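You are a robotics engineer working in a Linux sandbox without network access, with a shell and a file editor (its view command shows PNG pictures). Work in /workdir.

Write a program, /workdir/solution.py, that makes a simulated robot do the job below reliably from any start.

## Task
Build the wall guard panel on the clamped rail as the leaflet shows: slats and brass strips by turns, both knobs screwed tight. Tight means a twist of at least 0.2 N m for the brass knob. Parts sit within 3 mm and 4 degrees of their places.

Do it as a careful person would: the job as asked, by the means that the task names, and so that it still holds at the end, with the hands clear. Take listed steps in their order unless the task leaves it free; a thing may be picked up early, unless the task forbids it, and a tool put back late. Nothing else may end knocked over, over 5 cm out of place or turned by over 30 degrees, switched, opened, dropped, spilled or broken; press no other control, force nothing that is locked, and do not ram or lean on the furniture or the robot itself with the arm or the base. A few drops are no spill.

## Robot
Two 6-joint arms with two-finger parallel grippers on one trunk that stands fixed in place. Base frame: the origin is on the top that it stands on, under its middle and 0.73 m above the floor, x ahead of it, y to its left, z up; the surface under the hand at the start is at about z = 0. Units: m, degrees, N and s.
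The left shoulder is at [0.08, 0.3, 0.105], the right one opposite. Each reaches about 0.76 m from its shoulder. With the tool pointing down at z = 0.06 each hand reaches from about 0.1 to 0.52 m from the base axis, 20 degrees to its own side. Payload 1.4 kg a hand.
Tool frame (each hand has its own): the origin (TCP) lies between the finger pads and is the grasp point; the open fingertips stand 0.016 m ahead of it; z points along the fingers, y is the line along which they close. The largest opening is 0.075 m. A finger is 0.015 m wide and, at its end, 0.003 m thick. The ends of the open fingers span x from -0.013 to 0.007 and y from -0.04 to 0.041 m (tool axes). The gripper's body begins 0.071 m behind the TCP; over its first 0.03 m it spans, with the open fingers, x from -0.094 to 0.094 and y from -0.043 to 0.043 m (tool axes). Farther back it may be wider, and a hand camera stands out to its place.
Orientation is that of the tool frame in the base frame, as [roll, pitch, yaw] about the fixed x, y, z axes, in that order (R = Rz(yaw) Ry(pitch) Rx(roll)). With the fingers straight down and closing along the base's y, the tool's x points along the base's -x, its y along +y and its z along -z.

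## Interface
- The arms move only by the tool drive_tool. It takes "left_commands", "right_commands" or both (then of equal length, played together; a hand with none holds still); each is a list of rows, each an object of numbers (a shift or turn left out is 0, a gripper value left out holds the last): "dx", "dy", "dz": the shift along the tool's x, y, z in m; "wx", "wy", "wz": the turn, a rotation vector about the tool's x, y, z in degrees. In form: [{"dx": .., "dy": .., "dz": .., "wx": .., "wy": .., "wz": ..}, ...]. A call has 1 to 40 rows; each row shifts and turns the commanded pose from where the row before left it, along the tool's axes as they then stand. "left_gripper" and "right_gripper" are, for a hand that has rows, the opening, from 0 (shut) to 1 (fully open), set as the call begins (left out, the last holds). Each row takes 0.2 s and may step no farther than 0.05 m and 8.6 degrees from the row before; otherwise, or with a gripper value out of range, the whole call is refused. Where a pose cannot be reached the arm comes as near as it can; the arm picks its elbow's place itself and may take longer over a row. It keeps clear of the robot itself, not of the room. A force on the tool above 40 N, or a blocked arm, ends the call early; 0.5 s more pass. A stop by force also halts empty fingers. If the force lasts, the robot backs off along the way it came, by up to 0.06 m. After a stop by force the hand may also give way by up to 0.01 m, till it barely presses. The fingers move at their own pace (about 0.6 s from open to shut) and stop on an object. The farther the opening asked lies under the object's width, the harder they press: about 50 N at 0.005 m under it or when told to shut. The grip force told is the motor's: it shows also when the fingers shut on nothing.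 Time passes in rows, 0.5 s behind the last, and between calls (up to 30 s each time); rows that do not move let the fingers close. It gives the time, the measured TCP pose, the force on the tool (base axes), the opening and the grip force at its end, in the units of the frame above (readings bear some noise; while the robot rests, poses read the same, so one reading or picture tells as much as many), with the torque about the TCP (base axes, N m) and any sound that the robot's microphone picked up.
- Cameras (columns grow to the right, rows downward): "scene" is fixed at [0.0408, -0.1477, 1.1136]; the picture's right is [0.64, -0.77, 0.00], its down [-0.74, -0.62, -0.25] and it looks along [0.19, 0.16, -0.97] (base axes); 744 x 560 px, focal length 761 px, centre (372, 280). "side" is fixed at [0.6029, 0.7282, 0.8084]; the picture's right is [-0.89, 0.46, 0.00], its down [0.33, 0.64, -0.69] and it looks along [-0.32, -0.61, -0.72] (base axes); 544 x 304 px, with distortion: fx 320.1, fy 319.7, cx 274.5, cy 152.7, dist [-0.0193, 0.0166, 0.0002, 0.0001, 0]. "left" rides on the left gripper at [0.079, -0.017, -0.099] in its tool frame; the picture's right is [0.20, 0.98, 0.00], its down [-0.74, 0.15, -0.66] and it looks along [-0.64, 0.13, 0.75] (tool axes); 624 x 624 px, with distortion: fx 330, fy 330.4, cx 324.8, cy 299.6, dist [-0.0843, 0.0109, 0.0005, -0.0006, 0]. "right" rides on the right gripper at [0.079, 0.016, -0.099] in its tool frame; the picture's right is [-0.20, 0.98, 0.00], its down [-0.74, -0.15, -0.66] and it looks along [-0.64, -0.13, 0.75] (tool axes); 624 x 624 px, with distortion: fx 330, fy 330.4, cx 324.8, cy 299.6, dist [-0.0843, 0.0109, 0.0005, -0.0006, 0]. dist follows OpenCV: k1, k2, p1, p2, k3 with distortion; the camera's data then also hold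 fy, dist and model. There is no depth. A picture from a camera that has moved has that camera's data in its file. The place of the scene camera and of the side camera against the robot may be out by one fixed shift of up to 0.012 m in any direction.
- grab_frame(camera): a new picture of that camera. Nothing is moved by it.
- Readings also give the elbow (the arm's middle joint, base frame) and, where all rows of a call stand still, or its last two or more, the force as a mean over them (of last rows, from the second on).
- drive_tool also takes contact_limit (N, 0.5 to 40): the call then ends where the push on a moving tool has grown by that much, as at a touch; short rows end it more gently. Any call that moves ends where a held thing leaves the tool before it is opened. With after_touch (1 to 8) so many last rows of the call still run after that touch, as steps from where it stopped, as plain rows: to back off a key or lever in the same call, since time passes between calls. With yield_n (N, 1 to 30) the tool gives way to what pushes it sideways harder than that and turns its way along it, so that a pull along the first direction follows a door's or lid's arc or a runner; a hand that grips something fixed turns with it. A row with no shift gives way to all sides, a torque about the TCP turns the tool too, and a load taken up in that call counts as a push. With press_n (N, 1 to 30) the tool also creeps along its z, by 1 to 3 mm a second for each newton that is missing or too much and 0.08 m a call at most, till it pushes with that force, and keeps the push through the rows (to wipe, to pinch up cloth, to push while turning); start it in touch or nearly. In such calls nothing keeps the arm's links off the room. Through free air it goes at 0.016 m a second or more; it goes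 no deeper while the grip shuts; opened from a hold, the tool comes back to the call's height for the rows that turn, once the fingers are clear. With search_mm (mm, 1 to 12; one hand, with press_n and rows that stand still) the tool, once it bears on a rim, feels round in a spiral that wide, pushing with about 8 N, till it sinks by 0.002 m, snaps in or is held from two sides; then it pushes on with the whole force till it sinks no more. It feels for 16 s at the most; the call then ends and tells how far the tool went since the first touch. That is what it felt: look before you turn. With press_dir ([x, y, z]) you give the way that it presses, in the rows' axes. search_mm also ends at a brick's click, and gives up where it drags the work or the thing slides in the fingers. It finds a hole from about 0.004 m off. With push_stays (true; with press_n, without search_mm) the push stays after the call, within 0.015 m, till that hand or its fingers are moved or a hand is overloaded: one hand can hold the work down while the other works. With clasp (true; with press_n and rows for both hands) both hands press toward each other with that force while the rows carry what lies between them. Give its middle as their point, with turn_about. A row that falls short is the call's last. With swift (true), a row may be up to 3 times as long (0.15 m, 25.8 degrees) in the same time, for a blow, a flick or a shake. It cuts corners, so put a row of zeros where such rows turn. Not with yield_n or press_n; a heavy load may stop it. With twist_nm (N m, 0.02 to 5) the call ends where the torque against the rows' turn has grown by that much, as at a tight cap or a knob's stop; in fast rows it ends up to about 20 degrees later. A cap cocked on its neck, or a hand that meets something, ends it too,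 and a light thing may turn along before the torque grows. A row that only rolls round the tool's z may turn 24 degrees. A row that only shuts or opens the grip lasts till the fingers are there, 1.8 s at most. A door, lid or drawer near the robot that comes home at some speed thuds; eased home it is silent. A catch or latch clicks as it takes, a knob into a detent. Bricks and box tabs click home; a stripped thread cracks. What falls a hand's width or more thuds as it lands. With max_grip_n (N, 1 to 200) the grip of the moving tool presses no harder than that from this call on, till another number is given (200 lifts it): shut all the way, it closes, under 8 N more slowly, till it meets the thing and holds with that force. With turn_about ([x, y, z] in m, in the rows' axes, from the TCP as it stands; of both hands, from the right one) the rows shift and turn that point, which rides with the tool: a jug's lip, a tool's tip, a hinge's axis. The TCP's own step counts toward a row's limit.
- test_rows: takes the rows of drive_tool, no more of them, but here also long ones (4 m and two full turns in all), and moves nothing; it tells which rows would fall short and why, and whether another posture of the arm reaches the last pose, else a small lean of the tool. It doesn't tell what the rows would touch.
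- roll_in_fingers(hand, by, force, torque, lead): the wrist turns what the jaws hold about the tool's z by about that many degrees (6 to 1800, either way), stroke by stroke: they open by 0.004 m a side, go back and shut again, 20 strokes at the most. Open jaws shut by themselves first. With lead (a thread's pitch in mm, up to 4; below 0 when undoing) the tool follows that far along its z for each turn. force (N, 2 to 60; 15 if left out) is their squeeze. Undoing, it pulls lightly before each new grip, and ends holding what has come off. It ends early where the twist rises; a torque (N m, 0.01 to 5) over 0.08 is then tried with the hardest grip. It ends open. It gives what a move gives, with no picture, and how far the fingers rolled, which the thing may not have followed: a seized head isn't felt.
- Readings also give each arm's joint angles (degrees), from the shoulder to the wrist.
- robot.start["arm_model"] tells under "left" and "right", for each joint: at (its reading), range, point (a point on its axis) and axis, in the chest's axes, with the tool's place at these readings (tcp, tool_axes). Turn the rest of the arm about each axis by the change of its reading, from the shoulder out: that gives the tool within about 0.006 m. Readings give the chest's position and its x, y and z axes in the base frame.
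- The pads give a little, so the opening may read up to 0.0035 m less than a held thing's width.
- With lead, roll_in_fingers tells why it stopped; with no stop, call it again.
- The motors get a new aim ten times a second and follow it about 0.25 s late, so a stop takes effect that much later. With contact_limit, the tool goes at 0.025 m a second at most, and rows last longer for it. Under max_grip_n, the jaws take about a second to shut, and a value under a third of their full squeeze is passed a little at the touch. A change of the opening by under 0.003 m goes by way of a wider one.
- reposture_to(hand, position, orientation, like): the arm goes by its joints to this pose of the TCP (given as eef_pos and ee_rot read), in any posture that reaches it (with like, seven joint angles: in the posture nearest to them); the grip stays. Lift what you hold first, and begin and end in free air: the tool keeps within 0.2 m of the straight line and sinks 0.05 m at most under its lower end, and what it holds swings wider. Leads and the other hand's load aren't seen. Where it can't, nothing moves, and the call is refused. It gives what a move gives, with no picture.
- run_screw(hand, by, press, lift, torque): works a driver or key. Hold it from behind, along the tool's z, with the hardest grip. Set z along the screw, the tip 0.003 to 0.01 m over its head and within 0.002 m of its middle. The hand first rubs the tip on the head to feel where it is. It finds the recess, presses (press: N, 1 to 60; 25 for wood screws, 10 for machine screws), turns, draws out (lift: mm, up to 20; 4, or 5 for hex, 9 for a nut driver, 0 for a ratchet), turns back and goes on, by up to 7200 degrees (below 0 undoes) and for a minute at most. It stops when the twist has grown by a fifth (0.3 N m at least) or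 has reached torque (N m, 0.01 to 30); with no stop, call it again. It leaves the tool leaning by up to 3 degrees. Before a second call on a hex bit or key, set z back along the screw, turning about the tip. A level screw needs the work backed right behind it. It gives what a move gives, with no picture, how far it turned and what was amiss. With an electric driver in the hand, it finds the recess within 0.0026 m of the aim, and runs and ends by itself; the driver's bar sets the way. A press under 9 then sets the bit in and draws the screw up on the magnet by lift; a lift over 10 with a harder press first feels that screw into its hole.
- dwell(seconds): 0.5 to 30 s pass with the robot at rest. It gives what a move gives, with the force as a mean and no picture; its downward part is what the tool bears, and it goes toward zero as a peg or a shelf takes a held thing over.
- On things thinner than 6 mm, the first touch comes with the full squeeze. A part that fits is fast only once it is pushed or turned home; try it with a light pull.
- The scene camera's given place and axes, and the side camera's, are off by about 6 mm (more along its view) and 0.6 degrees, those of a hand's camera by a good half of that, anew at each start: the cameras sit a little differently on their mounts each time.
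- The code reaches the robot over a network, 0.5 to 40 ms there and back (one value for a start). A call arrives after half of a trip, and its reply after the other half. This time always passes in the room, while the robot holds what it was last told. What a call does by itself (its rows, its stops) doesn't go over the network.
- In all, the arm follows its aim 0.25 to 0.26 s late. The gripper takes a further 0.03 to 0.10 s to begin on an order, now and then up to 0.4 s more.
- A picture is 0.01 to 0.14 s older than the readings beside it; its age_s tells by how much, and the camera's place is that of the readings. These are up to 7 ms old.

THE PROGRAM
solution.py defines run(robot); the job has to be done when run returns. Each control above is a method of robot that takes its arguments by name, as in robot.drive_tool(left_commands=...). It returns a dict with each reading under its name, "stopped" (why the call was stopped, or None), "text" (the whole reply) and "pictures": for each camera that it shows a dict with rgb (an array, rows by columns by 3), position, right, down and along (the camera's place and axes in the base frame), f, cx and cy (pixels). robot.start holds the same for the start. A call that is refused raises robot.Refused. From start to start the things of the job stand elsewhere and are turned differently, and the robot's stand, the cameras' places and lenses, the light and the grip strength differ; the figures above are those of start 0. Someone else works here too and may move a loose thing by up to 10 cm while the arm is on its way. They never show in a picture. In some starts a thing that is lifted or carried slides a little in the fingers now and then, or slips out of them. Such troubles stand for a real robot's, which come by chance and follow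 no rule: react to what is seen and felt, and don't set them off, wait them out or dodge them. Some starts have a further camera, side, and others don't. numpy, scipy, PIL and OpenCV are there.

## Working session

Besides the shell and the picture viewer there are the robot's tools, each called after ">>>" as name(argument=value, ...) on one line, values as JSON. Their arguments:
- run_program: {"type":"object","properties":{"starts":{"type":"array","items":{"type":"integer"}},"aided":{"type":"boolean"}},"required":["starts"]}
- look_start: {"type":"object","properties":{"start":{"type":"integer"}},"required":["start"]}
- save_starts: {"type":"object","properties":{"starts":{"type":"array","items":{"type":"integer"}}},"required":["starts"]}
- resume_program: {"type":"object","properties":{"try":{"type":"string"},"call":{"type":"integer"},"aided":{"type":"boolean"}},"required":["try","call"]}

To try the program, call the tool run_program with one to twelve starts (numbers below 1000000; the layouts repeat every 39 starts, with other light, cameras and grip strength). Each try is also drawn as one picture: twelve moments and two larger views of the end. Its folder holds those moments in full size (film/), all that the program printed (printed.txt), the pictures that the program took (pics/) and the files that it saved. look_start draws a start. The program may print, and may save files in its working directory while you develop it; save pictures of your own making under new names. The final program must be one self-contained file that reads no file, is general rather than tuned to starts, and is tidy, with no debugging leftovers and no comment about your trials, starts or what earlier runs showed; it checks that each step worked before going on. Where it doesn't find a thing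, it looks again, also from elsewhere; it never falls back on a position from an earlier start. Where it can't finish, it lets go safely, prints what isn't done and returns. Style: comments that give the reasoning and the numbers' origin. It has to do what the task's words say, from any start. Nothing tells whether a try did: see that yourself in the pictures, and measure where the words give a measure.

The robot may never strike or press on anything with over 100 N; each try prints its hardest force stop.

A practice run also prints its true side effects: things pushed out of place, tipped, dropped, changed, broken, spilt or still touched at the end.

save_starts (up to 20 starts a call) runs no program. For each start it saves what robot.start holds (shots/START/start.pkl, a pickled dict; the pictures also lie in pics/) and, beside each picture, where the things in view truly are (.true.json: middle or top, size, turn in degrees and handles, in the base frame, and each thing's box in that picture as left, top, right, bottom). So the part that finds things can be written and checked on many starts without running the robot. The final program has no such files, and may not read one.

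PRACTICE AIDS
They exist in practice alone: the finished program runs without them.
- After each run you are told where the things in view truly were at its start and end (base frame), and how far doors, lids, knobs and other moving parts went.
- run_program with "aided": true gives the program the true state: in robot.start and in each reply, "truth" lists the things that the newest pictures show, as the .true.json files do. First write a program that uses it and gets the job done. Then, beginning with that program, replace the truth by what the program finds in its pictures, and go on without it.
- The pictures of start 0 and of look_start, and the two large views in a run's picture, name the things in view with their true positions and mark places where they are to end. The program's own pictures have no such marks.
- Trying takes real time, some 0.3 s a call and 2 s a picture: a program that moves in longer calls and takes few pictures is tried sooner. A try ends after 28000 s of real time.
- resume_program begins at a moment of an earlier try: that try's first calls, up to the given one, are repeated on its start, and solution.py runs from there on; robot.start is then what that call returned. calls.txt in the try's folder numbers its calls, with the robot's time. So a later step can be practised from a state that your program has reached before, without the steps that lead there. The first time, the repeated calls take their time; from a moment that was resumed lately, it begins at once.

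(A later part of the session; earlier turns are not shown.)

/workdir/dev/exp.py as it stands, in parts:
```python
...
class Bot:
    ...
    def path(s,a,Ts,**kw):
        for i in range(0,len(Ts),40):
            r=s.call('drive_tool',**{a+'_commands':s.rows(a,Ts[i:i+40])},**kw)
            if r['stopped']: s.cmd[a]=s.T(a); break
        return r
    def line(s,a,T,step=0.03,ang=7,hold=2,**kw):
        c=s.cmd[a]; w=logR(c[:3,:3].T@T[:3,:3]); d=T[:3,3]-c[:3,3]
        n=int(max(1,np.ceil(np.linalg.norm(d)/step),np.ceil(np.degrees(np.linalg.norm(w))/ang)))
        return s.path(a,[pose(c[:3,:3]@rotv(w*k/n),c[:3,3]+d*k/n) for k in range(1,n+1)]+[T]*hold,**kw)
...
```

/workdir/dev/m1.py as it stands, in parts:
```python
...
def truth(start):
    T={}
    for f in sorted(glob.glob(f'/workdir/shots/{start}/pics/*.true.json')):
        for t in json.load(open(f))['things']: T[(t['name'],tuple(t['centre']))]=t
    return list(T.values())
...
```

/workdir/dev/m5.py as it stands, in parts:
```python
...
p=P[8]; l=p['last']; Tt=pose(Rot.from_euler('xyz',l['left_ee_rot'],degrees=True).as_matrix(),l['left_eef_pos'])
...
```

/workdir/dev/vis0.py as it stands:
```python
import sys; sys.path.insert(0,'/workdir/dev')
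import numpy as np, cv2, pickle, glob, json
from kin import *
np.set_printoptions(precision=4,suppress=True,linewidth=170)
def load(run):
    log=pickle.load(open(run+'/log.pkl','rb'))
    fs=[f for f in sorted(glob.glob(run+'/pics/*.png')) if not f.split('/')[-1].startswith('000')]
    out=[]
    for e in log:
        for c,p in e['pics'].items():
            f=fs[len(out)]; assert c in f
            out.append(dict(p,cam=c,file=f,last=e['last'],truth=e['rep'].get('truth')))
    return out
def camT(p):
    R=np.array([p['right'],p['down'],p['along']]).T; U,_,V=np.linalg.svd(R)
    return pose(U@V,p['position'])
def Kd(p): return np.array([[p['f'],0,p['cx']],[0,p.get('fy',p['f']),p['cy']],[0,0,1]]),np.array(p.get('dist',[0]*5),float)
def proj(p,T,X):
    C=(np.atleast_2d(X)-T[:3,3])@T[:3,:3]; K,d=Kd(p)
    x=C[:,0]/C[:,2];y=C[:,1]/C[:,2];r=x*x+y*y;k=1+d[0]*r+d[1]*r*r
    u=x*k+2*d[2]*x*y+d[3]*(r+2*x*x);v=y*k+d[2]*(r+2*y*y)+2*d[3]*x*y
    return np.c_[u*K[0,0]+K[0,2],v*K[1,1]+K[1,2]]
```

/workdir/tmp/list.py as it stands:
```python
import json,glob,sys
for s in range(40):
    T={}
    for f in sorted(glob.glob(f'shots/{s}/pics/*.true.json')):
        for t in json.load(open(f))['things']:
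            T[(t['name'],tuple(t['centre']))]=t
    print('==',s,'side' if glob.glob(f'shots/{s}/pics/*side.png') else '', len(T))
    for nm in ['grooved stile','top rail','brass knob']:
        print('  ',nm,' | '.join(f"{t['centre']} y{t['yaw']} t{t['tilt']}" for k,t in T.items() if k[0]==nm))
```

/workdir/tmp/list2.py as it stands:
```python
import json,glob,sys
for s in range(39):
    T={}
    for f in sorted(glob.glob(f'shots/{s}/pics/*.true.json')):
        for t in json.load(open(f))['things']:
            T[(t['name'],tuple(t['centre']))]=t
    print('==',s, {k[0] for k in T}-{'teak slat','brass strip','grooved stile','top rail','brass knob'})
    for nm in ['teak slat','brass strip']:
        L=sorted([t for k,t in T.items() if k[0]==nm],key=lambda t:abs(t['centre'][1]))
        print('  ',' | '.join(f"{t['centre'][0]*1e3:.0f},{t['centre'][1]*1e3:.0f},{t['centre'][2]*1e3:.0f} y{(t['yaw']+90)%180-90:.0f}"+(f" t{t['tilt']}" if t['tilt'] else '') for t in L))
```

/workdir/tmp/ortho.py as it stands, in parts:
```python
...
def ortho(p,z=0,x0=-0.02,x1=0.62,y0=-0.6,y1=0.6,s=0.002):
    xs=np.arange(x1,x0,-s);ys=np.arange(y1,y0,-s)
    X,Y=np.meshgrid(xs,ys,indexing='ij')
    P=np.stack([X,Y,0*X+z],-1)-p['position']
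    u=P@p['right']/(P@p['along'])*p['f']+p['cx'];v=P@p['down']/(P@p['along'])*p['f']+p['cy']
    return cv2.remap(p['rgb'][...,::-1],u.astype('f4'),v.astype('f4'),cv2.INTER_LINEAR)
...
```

```bash
cd /workdir; python -c "
import cv2,glob,numpy as np
fs=sorted(glob.glob('runs/005_start36/pics/0*_*.png'))
fs=[f for f in fs if '/000_' not in f]
ims=[cv2.imread(f) for f in fs]
g=lambda i:(255*(i/255.)**0.7).astype('u1')
cv2.imwrite('tmp/a.png',g(np.vstack([np.hstack([ims[0],ims[3],ims[6]]),np.hstack([ims[7],ims[11],ims[12]])])))
"; python tmp/list.py | grep -v 'top rail' | paste - - - | sed 's/grooved stile//; s/brass knob//; s/0\.//g; s/, /,/g' 
```

```text
== 0 side 16	    [315,181,076] y-32.0 t0 | [43,036,076] y71.0 t0	    [323,109,012] y119.0 t9 | [315,-077,01] y-34.0 t0
== 1 side 16	    [382,-025,076] y171.0 t0 | [211,-321,076] y94.0 t0	    [285,002,014] y-17.0 t22 | [306,-045,016] y88.0 t0
== 2 side 16	    [241,053,076] y34.0 t0 | [5,-06,076] y-118.0 t0	    [299,-002,016] y-18.0 t0 | [284,-101,014] y-173.0 t19
== 3 side 16	    [377,-033,076] y-8.0 t0 | [527,072,055] y99.0 t59	    [473,-042,01] y-139.0 t0 | [312,-077,016] y-35.0 t0
== 4 side 16	    [145,05,028] y177.0 t96 | [502,-13,076] y51.0 t0	    [358,055,01] y-31.0 t0 | [358,-024,01] y39.0 t0
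== 5 side 16	    [306,07,082] y-40 t0 | [319,-069,082] y54.0 t0	    [326,006,016] y-13.0 t0 | [373,-025,01] y-7.0 t0
== 6 side 16	    [479,088,056] y-84.0 t58 | [209,265,076] y89.0 t0	    [311,098,01] y-57.0 t0 | [284,-024,014] y-90 t23
== 7 side 16	    [221,19,076] y-151.0 t0 | [474,-083,032] y73.0 t103	    [306,0,016] y91.0 t0 | [31,-045,016] y90 t0
== 8 side 16	    [51,087,076] y16.0 t0 | [525,003,076] y-161.0 t0	    [389,024,01] y-42.0 t0 | [323,03,016] y-58.0 t0
== 9 side 16	    [438,-077,076] y-174.0 t0 | [44,181,076] y-9.0 t0	    [315,01,01] y19.0 t0 | [254,-014,016] y-105.0 t0
== 10 side 16	    [33,067,076] y-51.0 t0 | [456,-048,076] y-71.0 t0	    [25,042,016] y-19.0 t0 | [308,009,01] y3.0 t0
== 11 side 16	    [454,134,076] y-110 t0 | [425,034,076] y-140 t0	    [175,03,01] y-8.0 t0 | [311,049,01] y-76.0 t0
== 12 side 16	    [503,-005,076] y140 t0 | [191,-13,076] y56.0 t0	    [315,019,016] y-125.0 t0 | [308,-04,016] y87.0 t0
== 13 side 16	    [512,016,076] y139.0 t0 | [26,-088,076] y-77.0 t0	    [273,161,01] y38.0 t0 | [31,-071,016] y82.0 t0
== 14 side 16	    [266,-002,076] y170 t0 | [395,002,076] y-81.0 t0	    [261,057,01] y91.0 t0 | [2,-032,016] y-135.0 t0
== 15 side 16	    [297,024,082] y-127.0 t0 | [331,-169,076] y146.0 t0	    [37,116,01] y13.0 t0 | [355,-009,01] y-59.0 t0
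== 16 side 16	    [365,119,076] y-12.0 t0 | [217,-292,076] y-80 t0	    [354,-025,01] y124.0 t0 | [381,-096,012] y-130 t11
== 17 side 16	    [47,-071,076] y167.0 t0 | [493,-493,076] y-84.0 t0	    [371,067,01] y74.0 t0 | [362,-102,01] y114.0 t0
== 18 side 16	    [315,179,076] y-8.0 t0 | [127,17,076] y-112.0 t0	    [316,03,01] y103.0 t0 | [33,-08,01] y17.0 t0
== 19 side 16	    [422,-147,076] y91.0 t0 | [405,-041,076] y-60 t0	    [186,02,014] y127.0 t25 | [186,-068,014] y-16.0 t25
== 20 side 16	    [187,182,076] y-144.0 t0 | [272,-088,082] y-52.0 t0	    [328,-172,01] y94.0 t0 | [253,-219,016] y-55.0 t0
== 21 side 16	    [278,-02,038] y98.0 t95 | [137,023,076] y144.0 t0	    [306,062,016] y121.0 t0
== 22 side 16	    [287,-165,076] y72.0 t0 | [436,-019,076] y13.0 t0	    [264,-027,016] y90 t0 | [329,-031,01] y-74.0 t0
== 23 side 16	    [334,193,076] y133.0 t0 | [437,021,076] y-143.0 t0	    [287,045,013] y-19.0 t18 | [246,-047,016] y75.0 t0
== 24 side 16	    [053,075,076] y56.0 t0 | [395,04,076] y-18.0 t0	    [271,081,01] y10 t0 | [26,-072,01] y-7.0 t0
== 25 side 16	    [128,122,076] y14.0 t0 | [142,-013,076] y177.0 t0	    [312,064,016] y92.0 t0 | [309,007,016] y97.0 t0
== 26 side 16	    [44,-047,076] y-5.0 t0 | [133,-19,076] y178.0 t0	    [234,083,014] y-124.0 t20 | [31,046,01] y-93.0 t0
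== 27 side 16	    [508,027,076] y-76.0 t0 | [228,-105,076] y113.0 t0	    [245,084,01] y75.0 t0 | [286,-031,014] y79.0 t25
== 28 side 16	    [494,019,076] y-70 t0 | [233,-407,076] y-149.0 t0	    [37,-117,01] y-15.0 t0 | [336,-215,014] y-4.0 t20
== 29 side 16	    [128,141,076] y135.0 t0 | [375,-427,076] y-14.0 t0	    [339,082,013] y-156.0 t16 | [321,-028,016] y160 t0
== 30 side 16	    [068,142,076] y28.0 t0 | [172,-169,076] y18.0 t0	    [3,154,01] y-153.0 t0 | [316,035,01] y82.0 t0
== 31 side 16	    [341,444,076] y60 t0 | [225,132,076] y16.0 t0	    [222,009,01] y159.0 t0 | [339,061,013] y-49.0 t17
== 32 side 16	    [491,-061,076] y-109.0 t0 | [381,152,076] y130 t0	    [472,122,012] y125.0 t10 | [363,014,01] y-166.0 t0
== 33 side 16	    [39,056,034] y-139.0 t78 | [322,043,082] y151.0 t0	    [364,-01,01] y9.0 t0 | [309,-013,016] y80 t0
== 34 side 16	    [476,435,076] y158.0 t0 | [516,-077,076] y-33.0 t0	    [223,-031,01] y53.0 t0 | [339,-008,013] y21.0 t17
== 35 side 16	    [509,143,076] y-87.0 t0 | [412,153,076] y-172.0 t0	    [366,07,01] y26.0 t0 | [362,-026,01] y166.0 t0
== 36 side 16	    [114,-14,076] y25.0 t0 | [175,-211,076] y133.0 t0	    [307,013,01] y-162.0 t0 | [443,022,01] y136.0 t0
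== 37 side 16	    [177,012,076] y100 t0 | [367,112,076] y168.0 t0	    [283,068,014] y58.0 t18 | [359,-019,01] y72.0 t0
== 38 side 16	    [468,018,076] y106.0 t0 | [354,-162,076] y90 t0	    [465,089,01] y175.0 t0 | [304,009,016] y9.0 t0
== 39 side 16	    [315,181,076] y-32.0 t0 | [43,036,076] y71.0 t0	    [323,109,012] y119.0 t9 | [315,-077,01] y-34.0 t0
```

View /workdir/tmp/a.png

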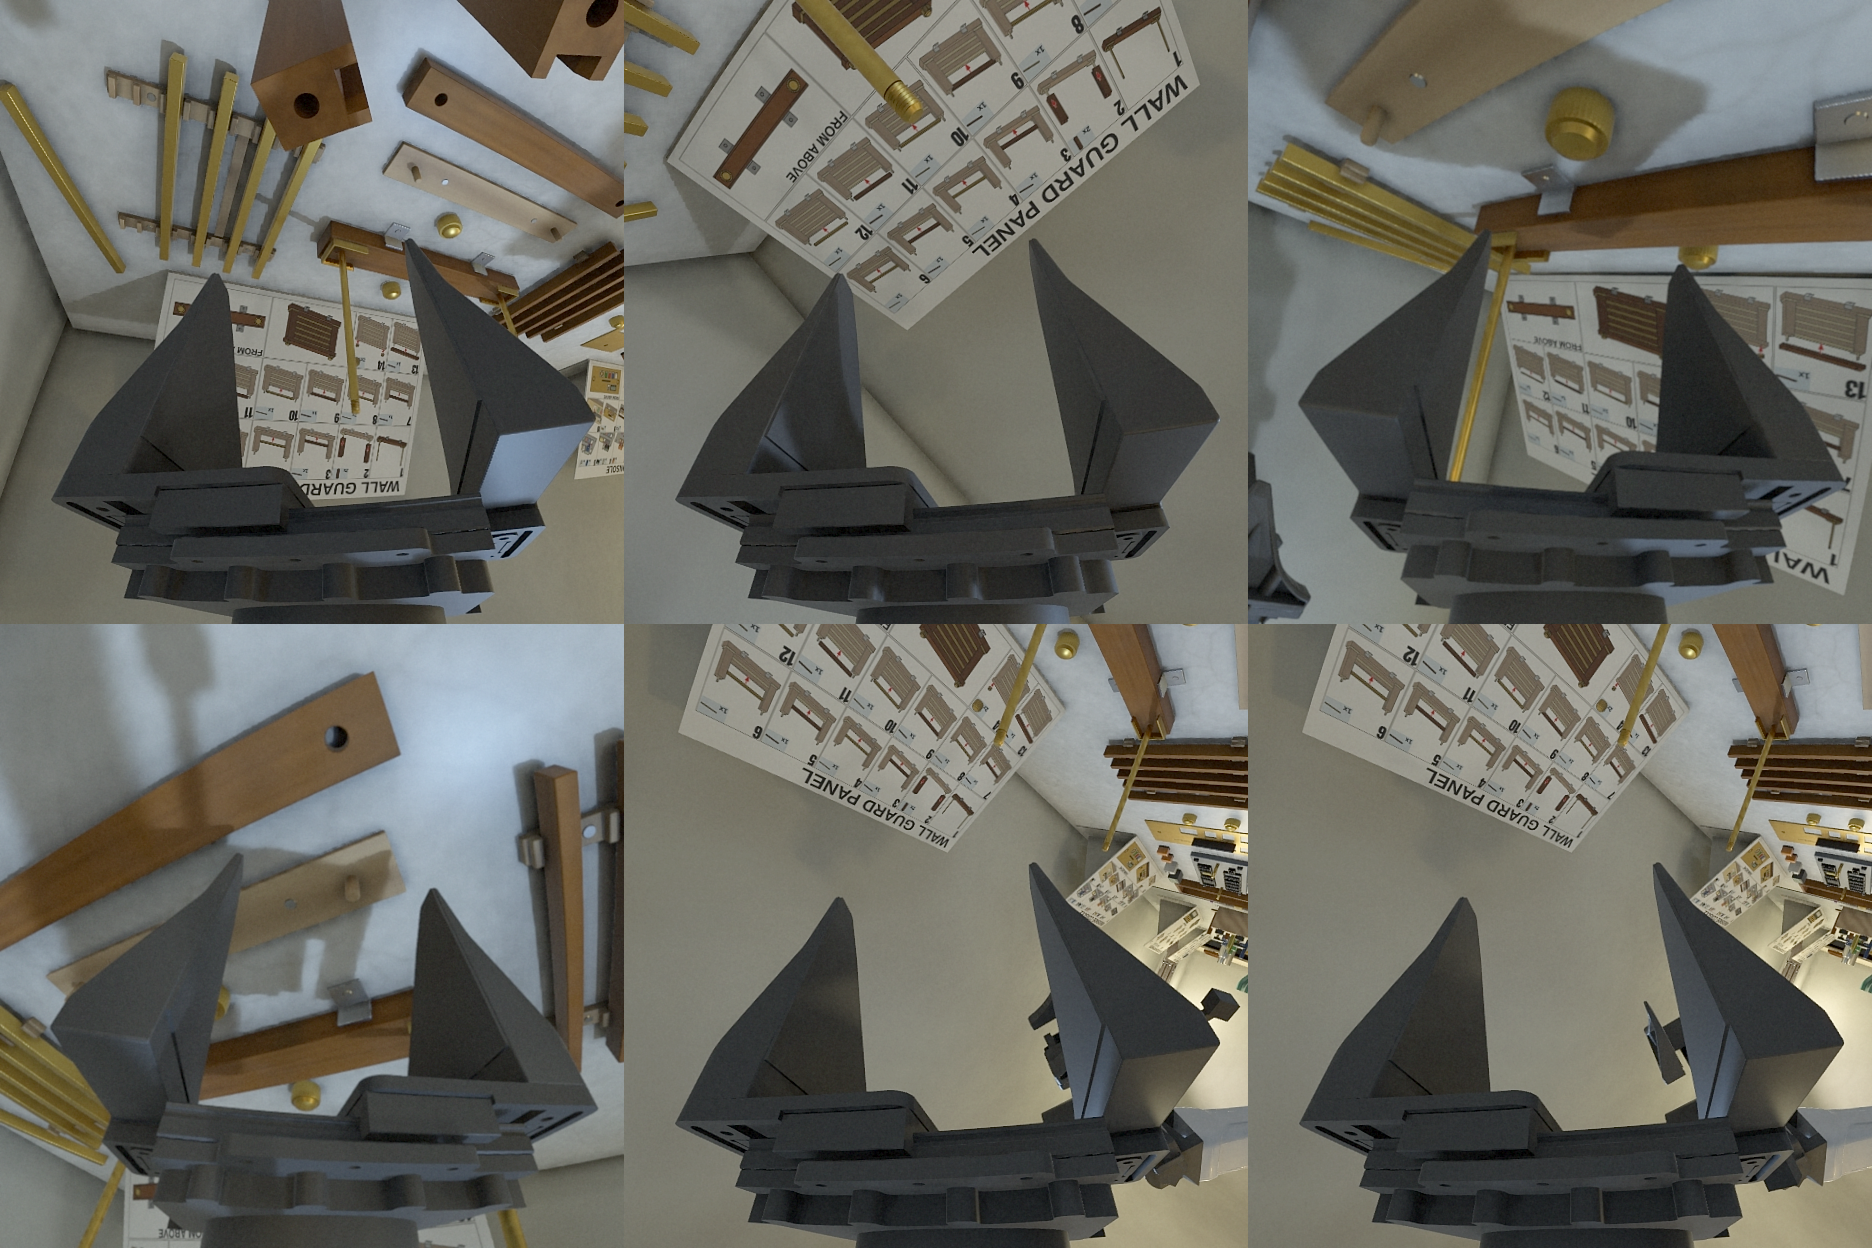

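```bash
cd /workdir; python -c "
import cv2,glob,numpy as np
ims=[]
for s in range(40):
    i=cv2.imread(f'shots/{s}/pics/000_scene.png'); i=cv2.resize(i,(248,186),interpolation=cv2.INTER_AREA); cv2.putText(i,str(s),(2,14),0,0.5,(0,255,255),1); ims.append(i)
cv2.imwrite('tmp/a.png',np.vstack([np.hstack(ims[k:k+8]) for k in range(0,40,8)]))
"; python tmp/list2.py | paste - - - | awk '{n=split($0,a,"\t"); printf "%s ", substr(a[1],1,6); for(k=2;k<=3;k++){m=split(a[k],b,"|"); for(j=1;j<=m;j++){ if (b[j] !~ /,(15|12) y0 *$/) printf "%s;", b[j]} printf " ||"}; print ""}' | sed 's/  */ /g'
```

```text
== 0 { 413,279,15 y-2 t3 ; 406,432,9 y18; || 328,-148,6 y-1 ; 371,-351,5 y5 t90; ||
== 1 { 411,158,9 y9 ; 484,418,9 y2; || 318,-196,5 y6 t90 ; 504,-400,6 y-17; ||
== 2 { 381,158,9 y0 ; 472,390,9 y-14; || 386,-184,6 y-9 ; 385,-239,12 y-1 ; 419,-295,12 y1 ; 308,-415,6 y-24; ||
== 3 { 407,162,9 y-4 ; 492,422,9 y-1; || 377,-190,5 y6 t90 ; 380,-239,12 y-1 ; 434,-417,6 y25; ||
== 4 { 311,140,9 y10 ; 382,389,9 y12; || 425,-389,6 y0; ||
== 5 { 382,161,9 y4 ; 333,375,9 y-20; || 391,-184,5 y-7 t90 ; 468,-426,6 y12; ||
== 6 { 441,389,9 y-4; || 346,-193,6 y0 ; 358,-332,12 y-1 ; 352,-429,6 y5; ||
== 7 { 401,158,9 y-4 ; 430,381,5 y-14 t90; || 429,-196,6 y-5 ; 415,-358,12 y7 ; 478,-412,6 y2; ||
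== 8 { 400,156,5 y-5 t90 ; 402,319,15 y1 ; 472,367,9 y-8; || 430,-191,6 y5 ; 419,-258,12 y1 ; 492,-416,6 y-14; ||
== 9 { 360,432,9 y0; || 357,-143,6 y2 ; 451,-368,6 y-8; ||
== 10 268,210,9 y2 ; 351,448,9 y-16; || 343,-141,6 y7 ; 244,-385,6 y-11; ||
== 11 342,200,5 y8 t90 ; 382,437,9 y-6; || 328,-352,6 y3; ||
== 12 339,147,9 y-4 ; 356,394,9 y-17; || 338,-199,6 y4 ; 339,-423,6 y-12; ||
== 13 460,145,9 y-30 ; 447,396,9 y0; || 383,-180,6 y-6 ; 463,-273,12 y-8 t3 ; 355,-401,6 y-5; ||
== 14 290,241,15 y1 ; 298,278,15 y1 ; 422,452,9 y1; || 367,-364,6 y-5; ||
== 15 394,163,9 y2 ; 408,311,15 y6 ; 436,385,9 y-4; || 411,-399,5 y3 t90; ||
== 16 426,164,9 y0 ; 416,265,15 y-1 ; 345,371,5 y8 t90; || 403,-444,6 y-6; ||
== 17 313,271,15 y-1 t3 ; 570,359,9 y0; || 386,-227,5 y-10 t90 ; 428,-426,10 y8 t2; ||
== 18 266,419,5 y3 t90; || 417,-368,6 y33; ||
== 19 311,109,9 y-1 ; 297,360,9 y8; || 256,-157,6 y89 ; 367,-440,6 y-4; ||
== 20 300,2,9 y-7 ; || 346,-350,6 y-1 ; 427,-560,6 y14; ||
== 21 303,439,9 y-10; || 421,-326,12 y7 ; 471,-378,6 y-6; ||
== 22 367,158,5 y4 t90 ; 412,383,9 y-21; || 375,-295,12 y-1 ; 356,-393,6 y0; ||
== 23 321,443,9 y10; || 416,-143,6 y-9 ; 365,-282,12 y1 ; 379,-373,6 y24; ||
== 24 324,203,5 y-5 t90 ; 314,360,15 y-7 ; 392,422,9 y-5; || 281,-366,6 y-17; ||
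== 25 420,210,9 y0 ; 413,419,9 y-3 ; 467,464,9 y-1; || 313,-126,6 y-10 ; 341,-282,12 y-2 t3 ; 514,-371,6 y9; ||
== 26 368,203,9 y7 ; 355,435,9 y-8; || 337,-146,6 y4 ; 508,-372,6 y-10; ||
== 27 420,196,9 y-9 ; 377,297,15 y-1 ; 391,428,5 y-7 t90; || 386,-146,6 y4 ; 414,-300,12 y1 ; 326,-370,6 y21; ||
== 28 502,279,9 y-7; || 377,-291,6 y5 ; 386,-510,6 y-2; ||
== 29 411,167,9 y3 ; 372,376,9 y13; || 451,-179,6 y15 ; ||
== 30 346,206,9 y0 ; 425,447,9 y-1; || 325,-359,6 y-2; ||
== 31 452,190,9 y-18 ; 535,416,9 y2; || 391,-136,6 y1 ; 320,-355,6 y21; ||
== 32 420,219,9 y-1 ; 319,423,9 y-2; || 428,-140,5 y-6 t90 ; 417,-344,6 y3 ; 447,-382,6 y1; ||
== 33 473,384,9 y5; || 428,-192,6 y5 ; 414,-239,12 y-1 ; 399,-422,6 y-15; ||
== 34 482,82,9 y-79 ; 362,378,9 y-7; || 423,-198,6 y2 ; 349,-421,6 y12; ||
== 35 421,321,15 y1 ; 440,374,9 y3; || 396,-184,6 y-7 ; 426,-258,12 y-1 ; 346,-423,6 y-12; ||
== 36 365,417,9 y1; || 417,-372,6 y18; ||
== 37 319,162,5 y2 t90 ; 321,392,9 y3; || 412,-196,5 y0 t90 ; 429,-363,12 y-7 ; 313,-434,6 y16; ||
== 38 425,153,9 y-6 ; 402,339,13 y15 t2 ; 381,406,9 y2; || 466,-402,6 y13; ||
```

View /workdir/tmp/a.png

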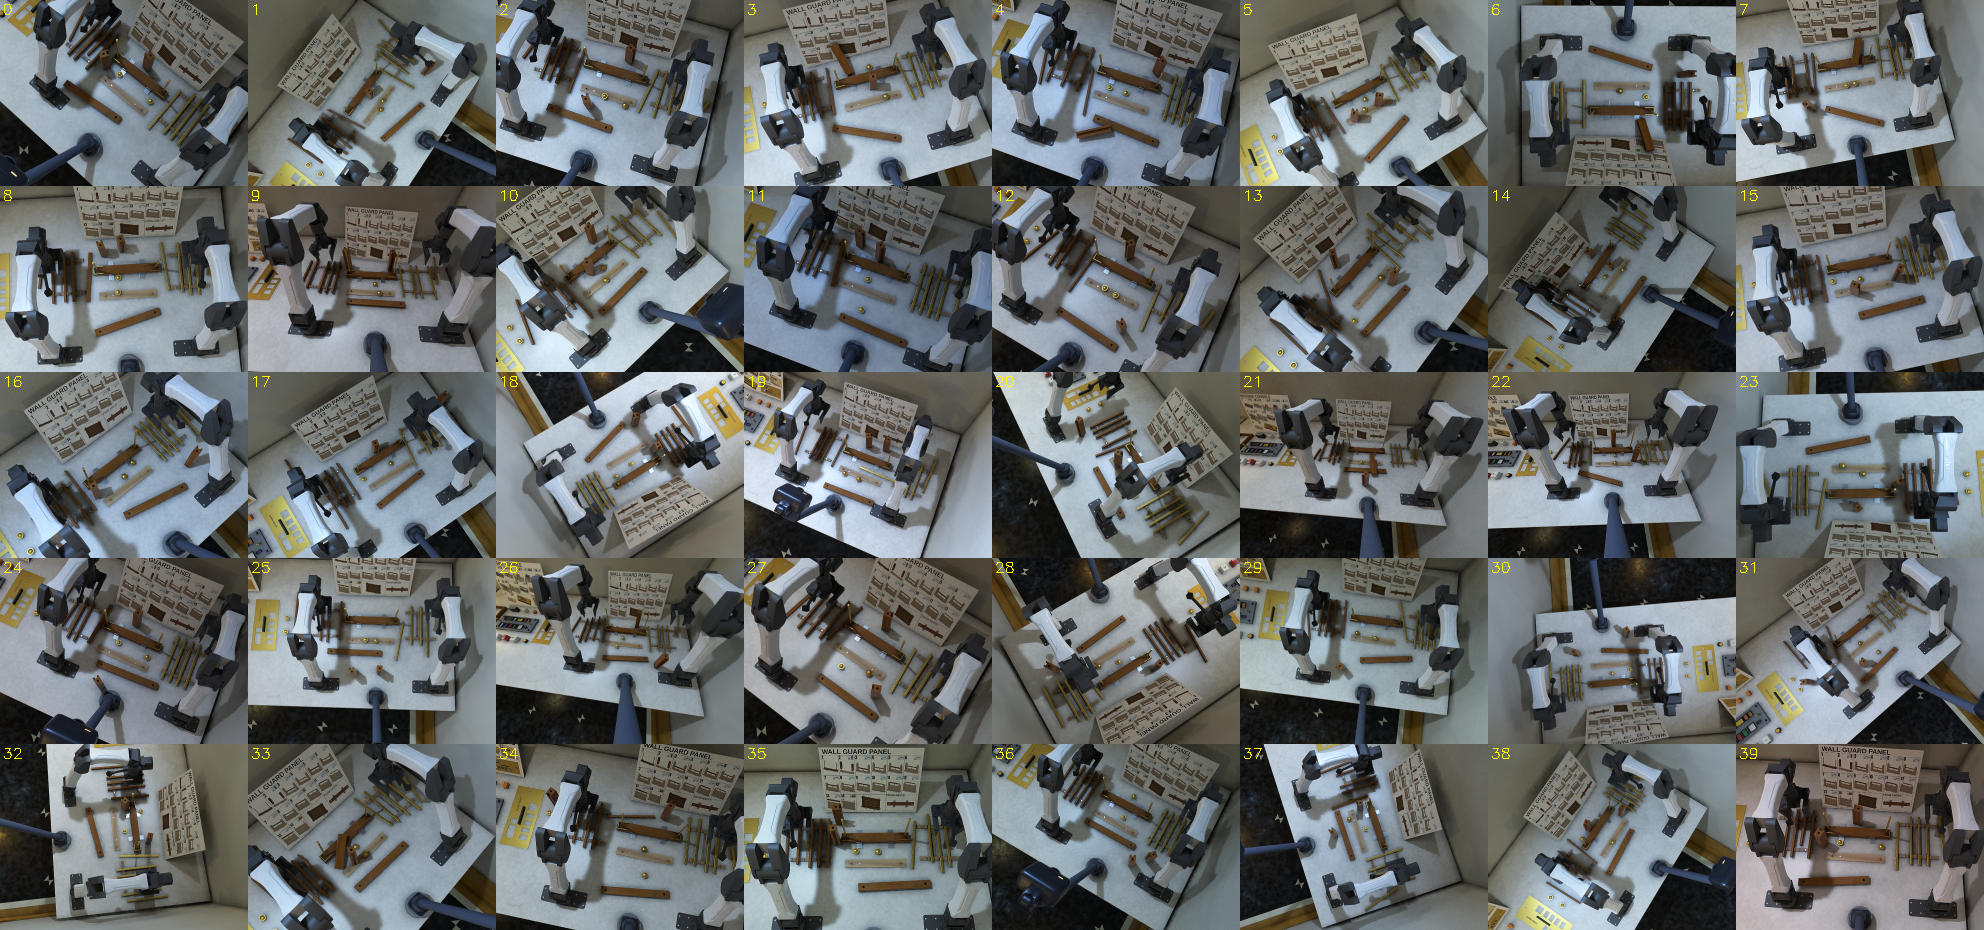

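```bash
cd /workdir; cat runs/005_start36/printed.txt | tail -30; cat tmp/ortho.py; cat dev/m5.py; python - <<'E'
import pickle
st=pickle.load(open('/workdir/shots/0/start.pkl','rb'))
print({k:(v if k not in('pictures','text') else '..') for k,v in st.items()})
print({c:{k:v for k,v in p.items() if k!='rgb'} for c,p in st['pictures'].items()})
E
```

```text
right [0.175, -0.211, 0.152] True [ 32. -19. 102.  83.  87.  -2.] [ 0.2144 -0.1981  0.2005] [ 0.3633  0.2366 -0.9011]
right [0.114, -0.14, 0.152] True [ 69. -13.  98.  82.  90.  -1.] [ 0.1373 -0.1052  0.2001] [ 0.1898  0.3724 -0.9085]
right [0.375, -0.093, 0.2] True [20. 21. 55. 83. 85. 39.] [ 0.4115 -0.126   0.2351] [ 0.4749  0.0886 -0.8756]
right [0.375, -0.093, 0.2] True [ 28. -21. 115.  26. 102.  43.] [ 0.3878 -0.1322  0.2415] [ 0.9271  0.0744 -0.3673]
left [0.375, 0.163, 0.2] True [ 38.  13.  66.  84.  93. -61.] [0.3698 0.1141 0.2354] [ 0.265  -0.3462 -0.8999]
left [0.375, 0.163, 0.2] True [ 13. -24. 116.  30.  89.  32.] [0.3889 0.1997 0.2436] [ 0.9237 -0.0746 -0.3759]
left [0.307, 0.013, 0.01] True [ 46.  -1. 124.  15.  88.   1.] [0.3197 0.019  0.0773] [ 0.5672 -0.5687 -0.5957]
left [0.194, 0.16, 0.018] True [ 40.  11. 109.  66.  87.   0.] [0.2431 0.1369 0.0601] [ 0.0789 -0.0747 -0.9941]
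right [0.3, 0.08, 0.38] True [ 63. -59. 113.  40.  89. -69.] [ 0.1837 -0.1439  0.4008] [0.2802 0.9589 0.0439]
   STOP stopped in row 11 (right hand): the arm was blocked (forearm on something outside); the commanded pose is now the measured one
import cv2,numpy as np,pickle
def ortho(p,z=0,x0=-0.02,x1=0.62,y0=-0.6,y1=0.6,s=0.002):
    xs=np.arange(x1,x0,-s);ys=np.arange(y1,y0,-s)
    X,Y=np.meshgrid(xs,ys,indexing='ij')
    P=np.stack([X,Y,0*X+z],-1)-p['position']
    u=P@p['right']/(P@p['along'])*p['f']+p['cx'];v=P@p['down']/(P@p['along'])*p['f']+p['cy']
    return cv2.remap(p['rgb'][...,::-1],u.astype('f4'),v.astype('f4'),cv2.INTER_LINEAR)
if __name__=='__main__':
  for g in range(4):
    ims=[]
    for s in range(g*10,g*10+12):
        s=min(s,39)
        d=pickle.load(open(f'shots/{s}/start.pkl','rb'))
        im=ortho(d['pictures']['scene'])
        cv2.putText(im,str(s),(5,25),0,0.9,(0,255,255),2)
        ims.append(im)
    cv2.imwrite(f'tmp/o{g}.png',np.vstack([np.hstack(ims[i:i+3]) for i in range(0,12,3)]))
  for s in range(40):
    d=pickle.load(open(f'shots/{s}/start.pkl','rb'))
    p=d['pictures']; print(s,p['scene']['position'],round(p['scene']['f']),p['side']['position'],p['side']['rgb'].shape,p['left']['f'],d['left_eef_pos'],d['chest position'])
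from m1 import *
np.set_printoptions(precision=1,suppress=True,linewidth=200)
P=load('/workdir/runs/005_start36')
p=P[8]; l=p['last']; Tt=pose(Rot.from_euler('xyz',l['left_ee_rot'],degrees=True).as_matrix(),l['left_eef_pos'])
C=inv(Tt)@camT(p); C[:3,3]+=[-.0064,-.0037,.0024]
v=View(p,cv2.imread(p['file'])[...,::-1],C)
W=[P[i]['last']['left_grip_width'] for i in(8,9,10)]; print(W)
def tri(obs,sg):
    A=np.zeros((3,3));b=np.zeros(3)
    for w,uv in zip(W,obs):
        if uv is None: continue
        d=C[:3,:3]@v.ray([uv])[0];d/=np.linalg.norm(d);o=C[:3,3]-[0,sg*w/2,0];M=np.eye(3)-np.outer(d,d);A+=M;b+=M@o
    return np.linalg.solve(A,b)*1e3
def onpad(uv,w,sg):
    d=C[:3,:3]@v.ray([uv])[0]; return (C[:3,3]+d*(sg*w/2-C[1,3])/d[1])*1e3
for n,o in dict(tip=[(272,236),(304,241),(340,247)],A=[(114,410),(175,422),(242,435)],B=[(125,383),(182,390),(246,400)],C=[(215,428),None,(337,443)],neck=[(245,278),(281,285),(319,292)]).items(): print('L',n,tri(o,-1))
for n,o in dict(tip=[(404,260),(374,254),(341,247)],A=[(554,485),(510,486),(457,483)],B=[(522,405),(481,402),(436,400)],rack=[(305,447),(247,440),(182,433)]).items(): print('R',n,tri(o,1))
for uv in[(400,262),(389,293),(380,450),(410,270),(480,450)]: print(uv,onpad(uv,W[0],1))
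ims=[]
for i in(8,10):
    im=cv2.imread(P[i]['file']); ims.append(cv2.resize(np.clip(im[220:520,130:560].astype(float)*3,0,255).astype('u1'),None,fx=2,fy=2,interpolation=cv2.INTER_CUBIC))
a=np.hstack(ims)
def crop(f,x0,y0,w,h,k): return cv2.resize(np.clip(cv2.imread(f)[y0:y0+h,x0:x0+w]*2.2,0,255).astype('u1'),None,fx=k,fy=k,interpolation=cv2.INTER_CUBIC)
b=np.hstack([crop('/workdir/runs/004_start36/pics/070_left.png',0,40,330,240,2.5),crop('/workdir/runs/004_start36/pics/062_left.png',0,100,358,240,2.5)])
cv2.imwrite('/workdir/tmp/a.png',np.vstack([a,b[:,:1720]]))
{'stopped': None, 'text': '..', 'time': 0.0, 'left_eef_pos': [0.398, 0.2962, 0.1095], 'left_ee_rot': [-179.6, -1.2, 179.9], 'left_wrist_force': [0.4, 0.0, 0.1], 'left_wrist_torque': [0.0, 0.0, -0.02], 'left_grip_width': 0.075, 'left_grasp_force': 0.1, 'left_joint angles': [0.4, 25.8, 0.0, 76.6, 78.8, 89.6, 0.3], 'left_elbow': [0.1949, 0.2988, 0.3431], 'right_eef_pos': [0.3979, -0.2965, 0.1178], 'right_ee_rot': [179.8, -2.0, 179.9], 'right_wrist_force': [-0.2, 0.1, -0.4], 'right_wrist_torque': [0.01, -0.02, 0.01], 'right_grip_width': 0.075, 'right_grasp_force': 0.1, 'right_joint angles': [0.4, 26.6, 0.0, 73.6, 81.7, 89.8, 0.5], 'right_elbow': [0.1979, -0.299, 0.3409], 'chest position': [-0.0001, 0.0001, 0.105], 'chest axes': [[1.0, 0.0, 0.0], [0.0, 1.0, 0.0], [0.0, 0.0, 1.0]], 'pictures': '..', 'arm_model': {'left': {'at': [0.4, 25.77, 0.0, 76.63, 78.77, 89.62, 0.33], 'range': [[-148.0, 173.0], [-88.0, 118.0], [0.0, 0.0], [2.0, 175.0], [-88.0, 88.0], [2.0, 178.0], [-118.0, 118.0]], 'point': [[0.06, 0.3, -0.0409], [0.08, 0.2998, 0.0], [0.08, 0.2998, 0.0], [0.1948, 0.299, 0.2378], [0.4469, 0.2973, 0.2438], [0.4849, 0.297, 0.169], [0.4447, 0.2971, 0.1345]], 'axis': [[0.0, 0.0, -1.0], [0.007, 1.0, 0.0], [0.0, 0.0,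 0.0], [0.007, 1.0, 0.0], [0.007, 1.0, 0.0], [0.9998, -0.007, -0.0205], [0.0205, 0.0066, 0.9998]], 'slides': [False, False, False, False, False, False, False], 'tcp': [0.398, 0.2963, 0.0044], 'tool_axes': [[-0.9998, 0.0012, 0.0205], [0.0011, 1.0, -0.0066], [-0.0205, -0.0066, -0.9998]]}, 'right': {'at': [0.4, 26.65, 0.0, 73.6, 81.74, 89.77, 0.46], 'range': [[-148.0, 173.0], [-88.0, 118.0], [0.0, 0.0], [2.0, 175.0], [-88.0, 88.0], [2.0, 178.0], [-118.0, 118.0]], 'point': [[0.06, -0.3, -0.0409], [0.08, -0.2998, 0.0], [0.08, -0.2998, 0.0], [0.1984, -0.299, 0.236], [0.4502, -0.2972, 0.2514], [0.4871, -0.297, 0.1761], [0.4464, -0.2971, 0.1422]], 'axis': [[0.0, 0.0, 1.0], [-0.007, 1.0, 0.0], [0.0, 0.0, 0.0], [-0.007, 1.0, 0.0], [-0.007, 1.0, 0.0], [-0.9994, -0.007, 0.0347], [-0.0347, 0.0037, -0.9994]], 'slides': [False, False, False, False, False, False, False], 'tcp': [0.3978, -0.2966, 0.0128], 'tool_axes': [[-0.9994, 0.0009, 0.0347], [0.001, 1.0, 0.0037], [-0.0347, 0.0037, -0.9994]]}}}
{'scene': {'position': array([ 0.0408, -0.1477,  1.1136]), 'right': array([ 0.6427, -0.7661,  0.    ]), 'down': array([-0.7425, -0.6228, -0.2467]), 'along': array([ 0.189 ,  0.1585, -0.9691]), 'f': 761.1, 'cx': 372.0, 'cy': 280.0, 'age_s': 0.026}, 'right': {'position': array([ 0.3221, -0.2812,  0.2197]), 'right': array([ 0.204 ,  0.979 , -0.0037]), 'down': array([ 0.7613, -0.1562,  0.6293]), 'along': array([ 0.6154, -0.1311, -0.7772]), 'f': 330.0, 'cx': 324.8, 'cy': 299.6, 'fy': 330.4, 'dist': array([-0.0843,  0.0109,  0.0005, -0.0006,  0.    ]), 'model': 'radial', 'age_s': 0.046}, 'left': {'position': array([0.3214, 0.2809, 0.2099]), 'right': array([-0.2015,  0.9795, -0.002 ]), 'down': array([0.7527, 0.1561, 0.6395]), 'along': array([ 0.6267,  0.1274, -0.7687]), 'f': 330.0, 'cx': 324.8, 'cy':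 299.6, 'fy': 330.4, 'dist': array([-0.0843,  0.0109,  0.0005, -0.0006,  0.    ]), 'model': 'radial', 'age_s': 0.046}, 'side': {'position': array([0.6029, 0.7282, 0.8084]), 'right': array([-0.8884,  0.4591,  0.    ]), 'down': array([ 0.3318,  0.6421, -0.6911]), 'along': array([-0.3173, -0.614 , -0.7227]), 'f': 320.1, 'cx': 274.5, 'cy': 152.7, 'fy': 319.7, 'dist': array([-0.0193,  0.0166,  0.0002,  0.0001,  0.    ]), 'model': 'radial', 'age_s': 0.036}}
```

>>> look_start(start=4)

```text
time: 0.0
left_eef_pos: [0.3974, 0.2963, 0.11]
left_ee_rot: [-179.6, -1.4, 179.9]
left_wrist_force: [-0.3, -0.3, -0.4]
left_wrist_torque: [0.02, 0.0, 0.01]
left_grip_width: 0.0751
left_grasp_force: 0.1
left_joint angles: [0.4, 25.8, 0.0, 76.5, 79.1, 89.6, 0.3]
left_elbow: [0.1949, 0.2991, 0.3428]
right_eef_pos: [0.3971, -0.2966, 0.1187]
right_ee_rot: [179.7, -2.2, -179.7]
right_wrist_force: [-0.2, -0.2, 0.4]
right_wrist_torque: [0.0, 0.0, 0.03]
right_grip_width: 0.0751
right_grasp_force: 0.0
right_joint angles: [0.4, 26.7, 0.0, 73.3, 82.2, 89.7, 0.1]
right_elbow: [0.199, -0.299, 0.341]
chest position: [-0.0, 0.0001, 0.105]
chest axes: [[1.0, 0.0, 0.0], [0.0, 1.0, 0.0], [0.0, 0.0, 1.0]]
pictures: runs/006_start4/pics/000_scene.png, runs/006_start4/pics/000_right.png, runs/006_start4/pics/000_left.png, runs/006_start4/pics/000_side.png
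```

View /workdir/runs/006_start4/pics/000_side.png

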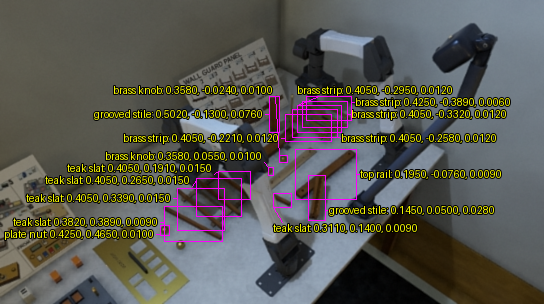

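```bash
cd /workdir; cat > tmp/fx.py <<'E'
import sys; sys.path.insert(0,'/workdir/dev'); sys.path.insert(0,'/workdir/tmp')
from m1 import *
from ortho import ortho
# fixture position from the racked bars
FX={}
for s in range(40):
    T=truth(s)
    sl=[t['centre'] for t in T if t['name']=='teak slat' and t['centre'][2]==.015 and t['tilt']==0]
    st=[t['centre'] for t in T if t['name']=='brass strip' and t['centre'][2]==.012 and t['tilt']==0]
    xs=[c[0] for c in sl+st]; x=max((.305,.355,.405),key=lambda v:sum(abs(a-v)<.0015 for a in xs))
    ys=np.arange(-.3,.1,.001)
    sc=[sum(min(abs(abs(c[1]-y)-(.206+.037*k)) for k in range(5))<.0006 for c in sl+st) for y in ys]
    best=[round(y,3) for y,k in zip(ys,sc) if k==max(sc)]
    FX[s]=(x+.02,best); print(s,round(x+.02,3),best)
E
python tmp/fx.py | paste - - - -
```

```text
0 0.375 [np.float64(-0.002), np.float64(0.035)]	1 0.425 [np.float64(-0.052), np.float64(-0.015), np.float64(0.022)]	2 0.425 [np.float64(-0.052), np.float64(-0.015), np.float64(0.022)]	3 0.425 [np.float64(-0.052), np.float64(-0.015), np.float64(0.022)]
4 0.425 [np.float64(-0.015)]	5 0.425 [np.float64(-0.052), np.float64(-0.015)]	6 0.375 [np.float64(-0.052), np.float64(-0.015)]	7 0.425 [np.float64(-0.052), np.float64(-0.015)]
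8 0.425 [np.float64(-0.052), np.float64(-0.015), np.float64(0.022)]	9 0.375 [np.float64(-0.002), np.float64(0.035)]	10 0.375 [np.float64(-0.002), np.float64(0.035)]	11 0.375 [np.float64(0.035), np.float64(0.072)]
12 0.425 [np.float64(-0.052), np.float64(-0.015)]	13 0.425 [np.float64(-0.015), np.float64(0.022)]	14 0.325 [np.float64(0.035)]	15 0.425 [np.float64(-0.015), np.float64(0.022)]
16 0.425 [np.float64(-0.015), np.float64(0.022), np.float64(0.059)]	17 0.425 [np.float64(-0.102), np.float64(-0.065)]	18 0.375 [np.float64(0.035)]	19 0.325 [np.float64(-0.102), np.float64(-0.065), np.float64(-0.028)]
20 0.375 [np.float64(-0.165)]	21 0.425 [np.float64(0.035)]	22 0.375 [np.float64(-0.015), np.float64(0.022)]	23 0.375 [np.float64(-0.002), np.float64(0.035)]
24 0.325 [np.float64(0.035), np.float64(0.072)]	25 0.425 [np.float64(-0.039), np.float64(-0.002), np.float64(0.035), np.float64(0.072)]	26 0.375 [np.float64(-0.002), np.float64(0.035), np.float64(0.072)]	27 0.425 [np.float64(-0.002), np.float64(0.035)]
28 0.425 [np.float64(-0.152), np.float64(-0.115)]	29 0.425 [np.float64(-0.052), np.float64(-0.015)]	30 0.375 [np.float64(0.035), np.float64(0.072)]	31 0.425 [np.float64(0.035), np.float64(0.072)]
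32 0.425 [np.float64(-0.002), np.float64(0.035), np.float64(0.072)]	33 0.425 [np.float64(-0.052), np.float64(-0.015)]	34 0.425 [np.float64(-0.089), np.float64(-0.052), np.float64(-0.015), np.float64(0.022)]	35 0.425 [np.float64(-0.052), np.float64(-0.015)]
36 0.375 [np.float64(0.035)]	37 0.425 [np.float64(-0.015), np.float64(0.022)]	38 0.425 [np.float64(-0.015), np.float64(0.022)]	39 0.375 [np.float64(-0.002), np.float64(0.035)]
```

```bash
cd /workdir; cat >> tmp/fx.py <<'E'
FX={s:(round(x,3),[y for y in b if abs((y-.035)/.05-round((y-.035)/.05))<.01][0]) for s,(x,b) in FX.items()}
json.dump(FX,open('/workdir/dev/fx.json','w'))
ims=[]
for s in (1,3,6,7,14,17,19,20,24,25,28,36):
    d=pickle.load(open(f'shots/{s}/start.pkl','rb')); x,y=FX[s]
    im=ortho(d['pictures']['scene'],0,x-.42,x+.38,y-.62,y+.58)
    im=(255*(im/255.)**.7).astype('u1')
    for k in (.1,.2,.3): cv2.line(im,(0,int((.38-k)/.002)),(600,int((.38-k)/.002)),(0,255,0),1)
    for k in (.2,0,-.2,-.5): cv2.line(im,(int((.58-k)/.002),0),(int((.58-k)/.002),400),(0,255,0),1)
    cv2.putText(im,f'{s} {x} {y}',(5,25),0,0.7,(0,255,255),2); ims.append(im[:400,:600])
cv2.imwrite('tmp/a.png',np.vstack([np.hstack(ims[i:i+3]) for i in range(0,12,3)]))
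E
python tmp/fx.py >/dev/null
```

```text
(no output)
```

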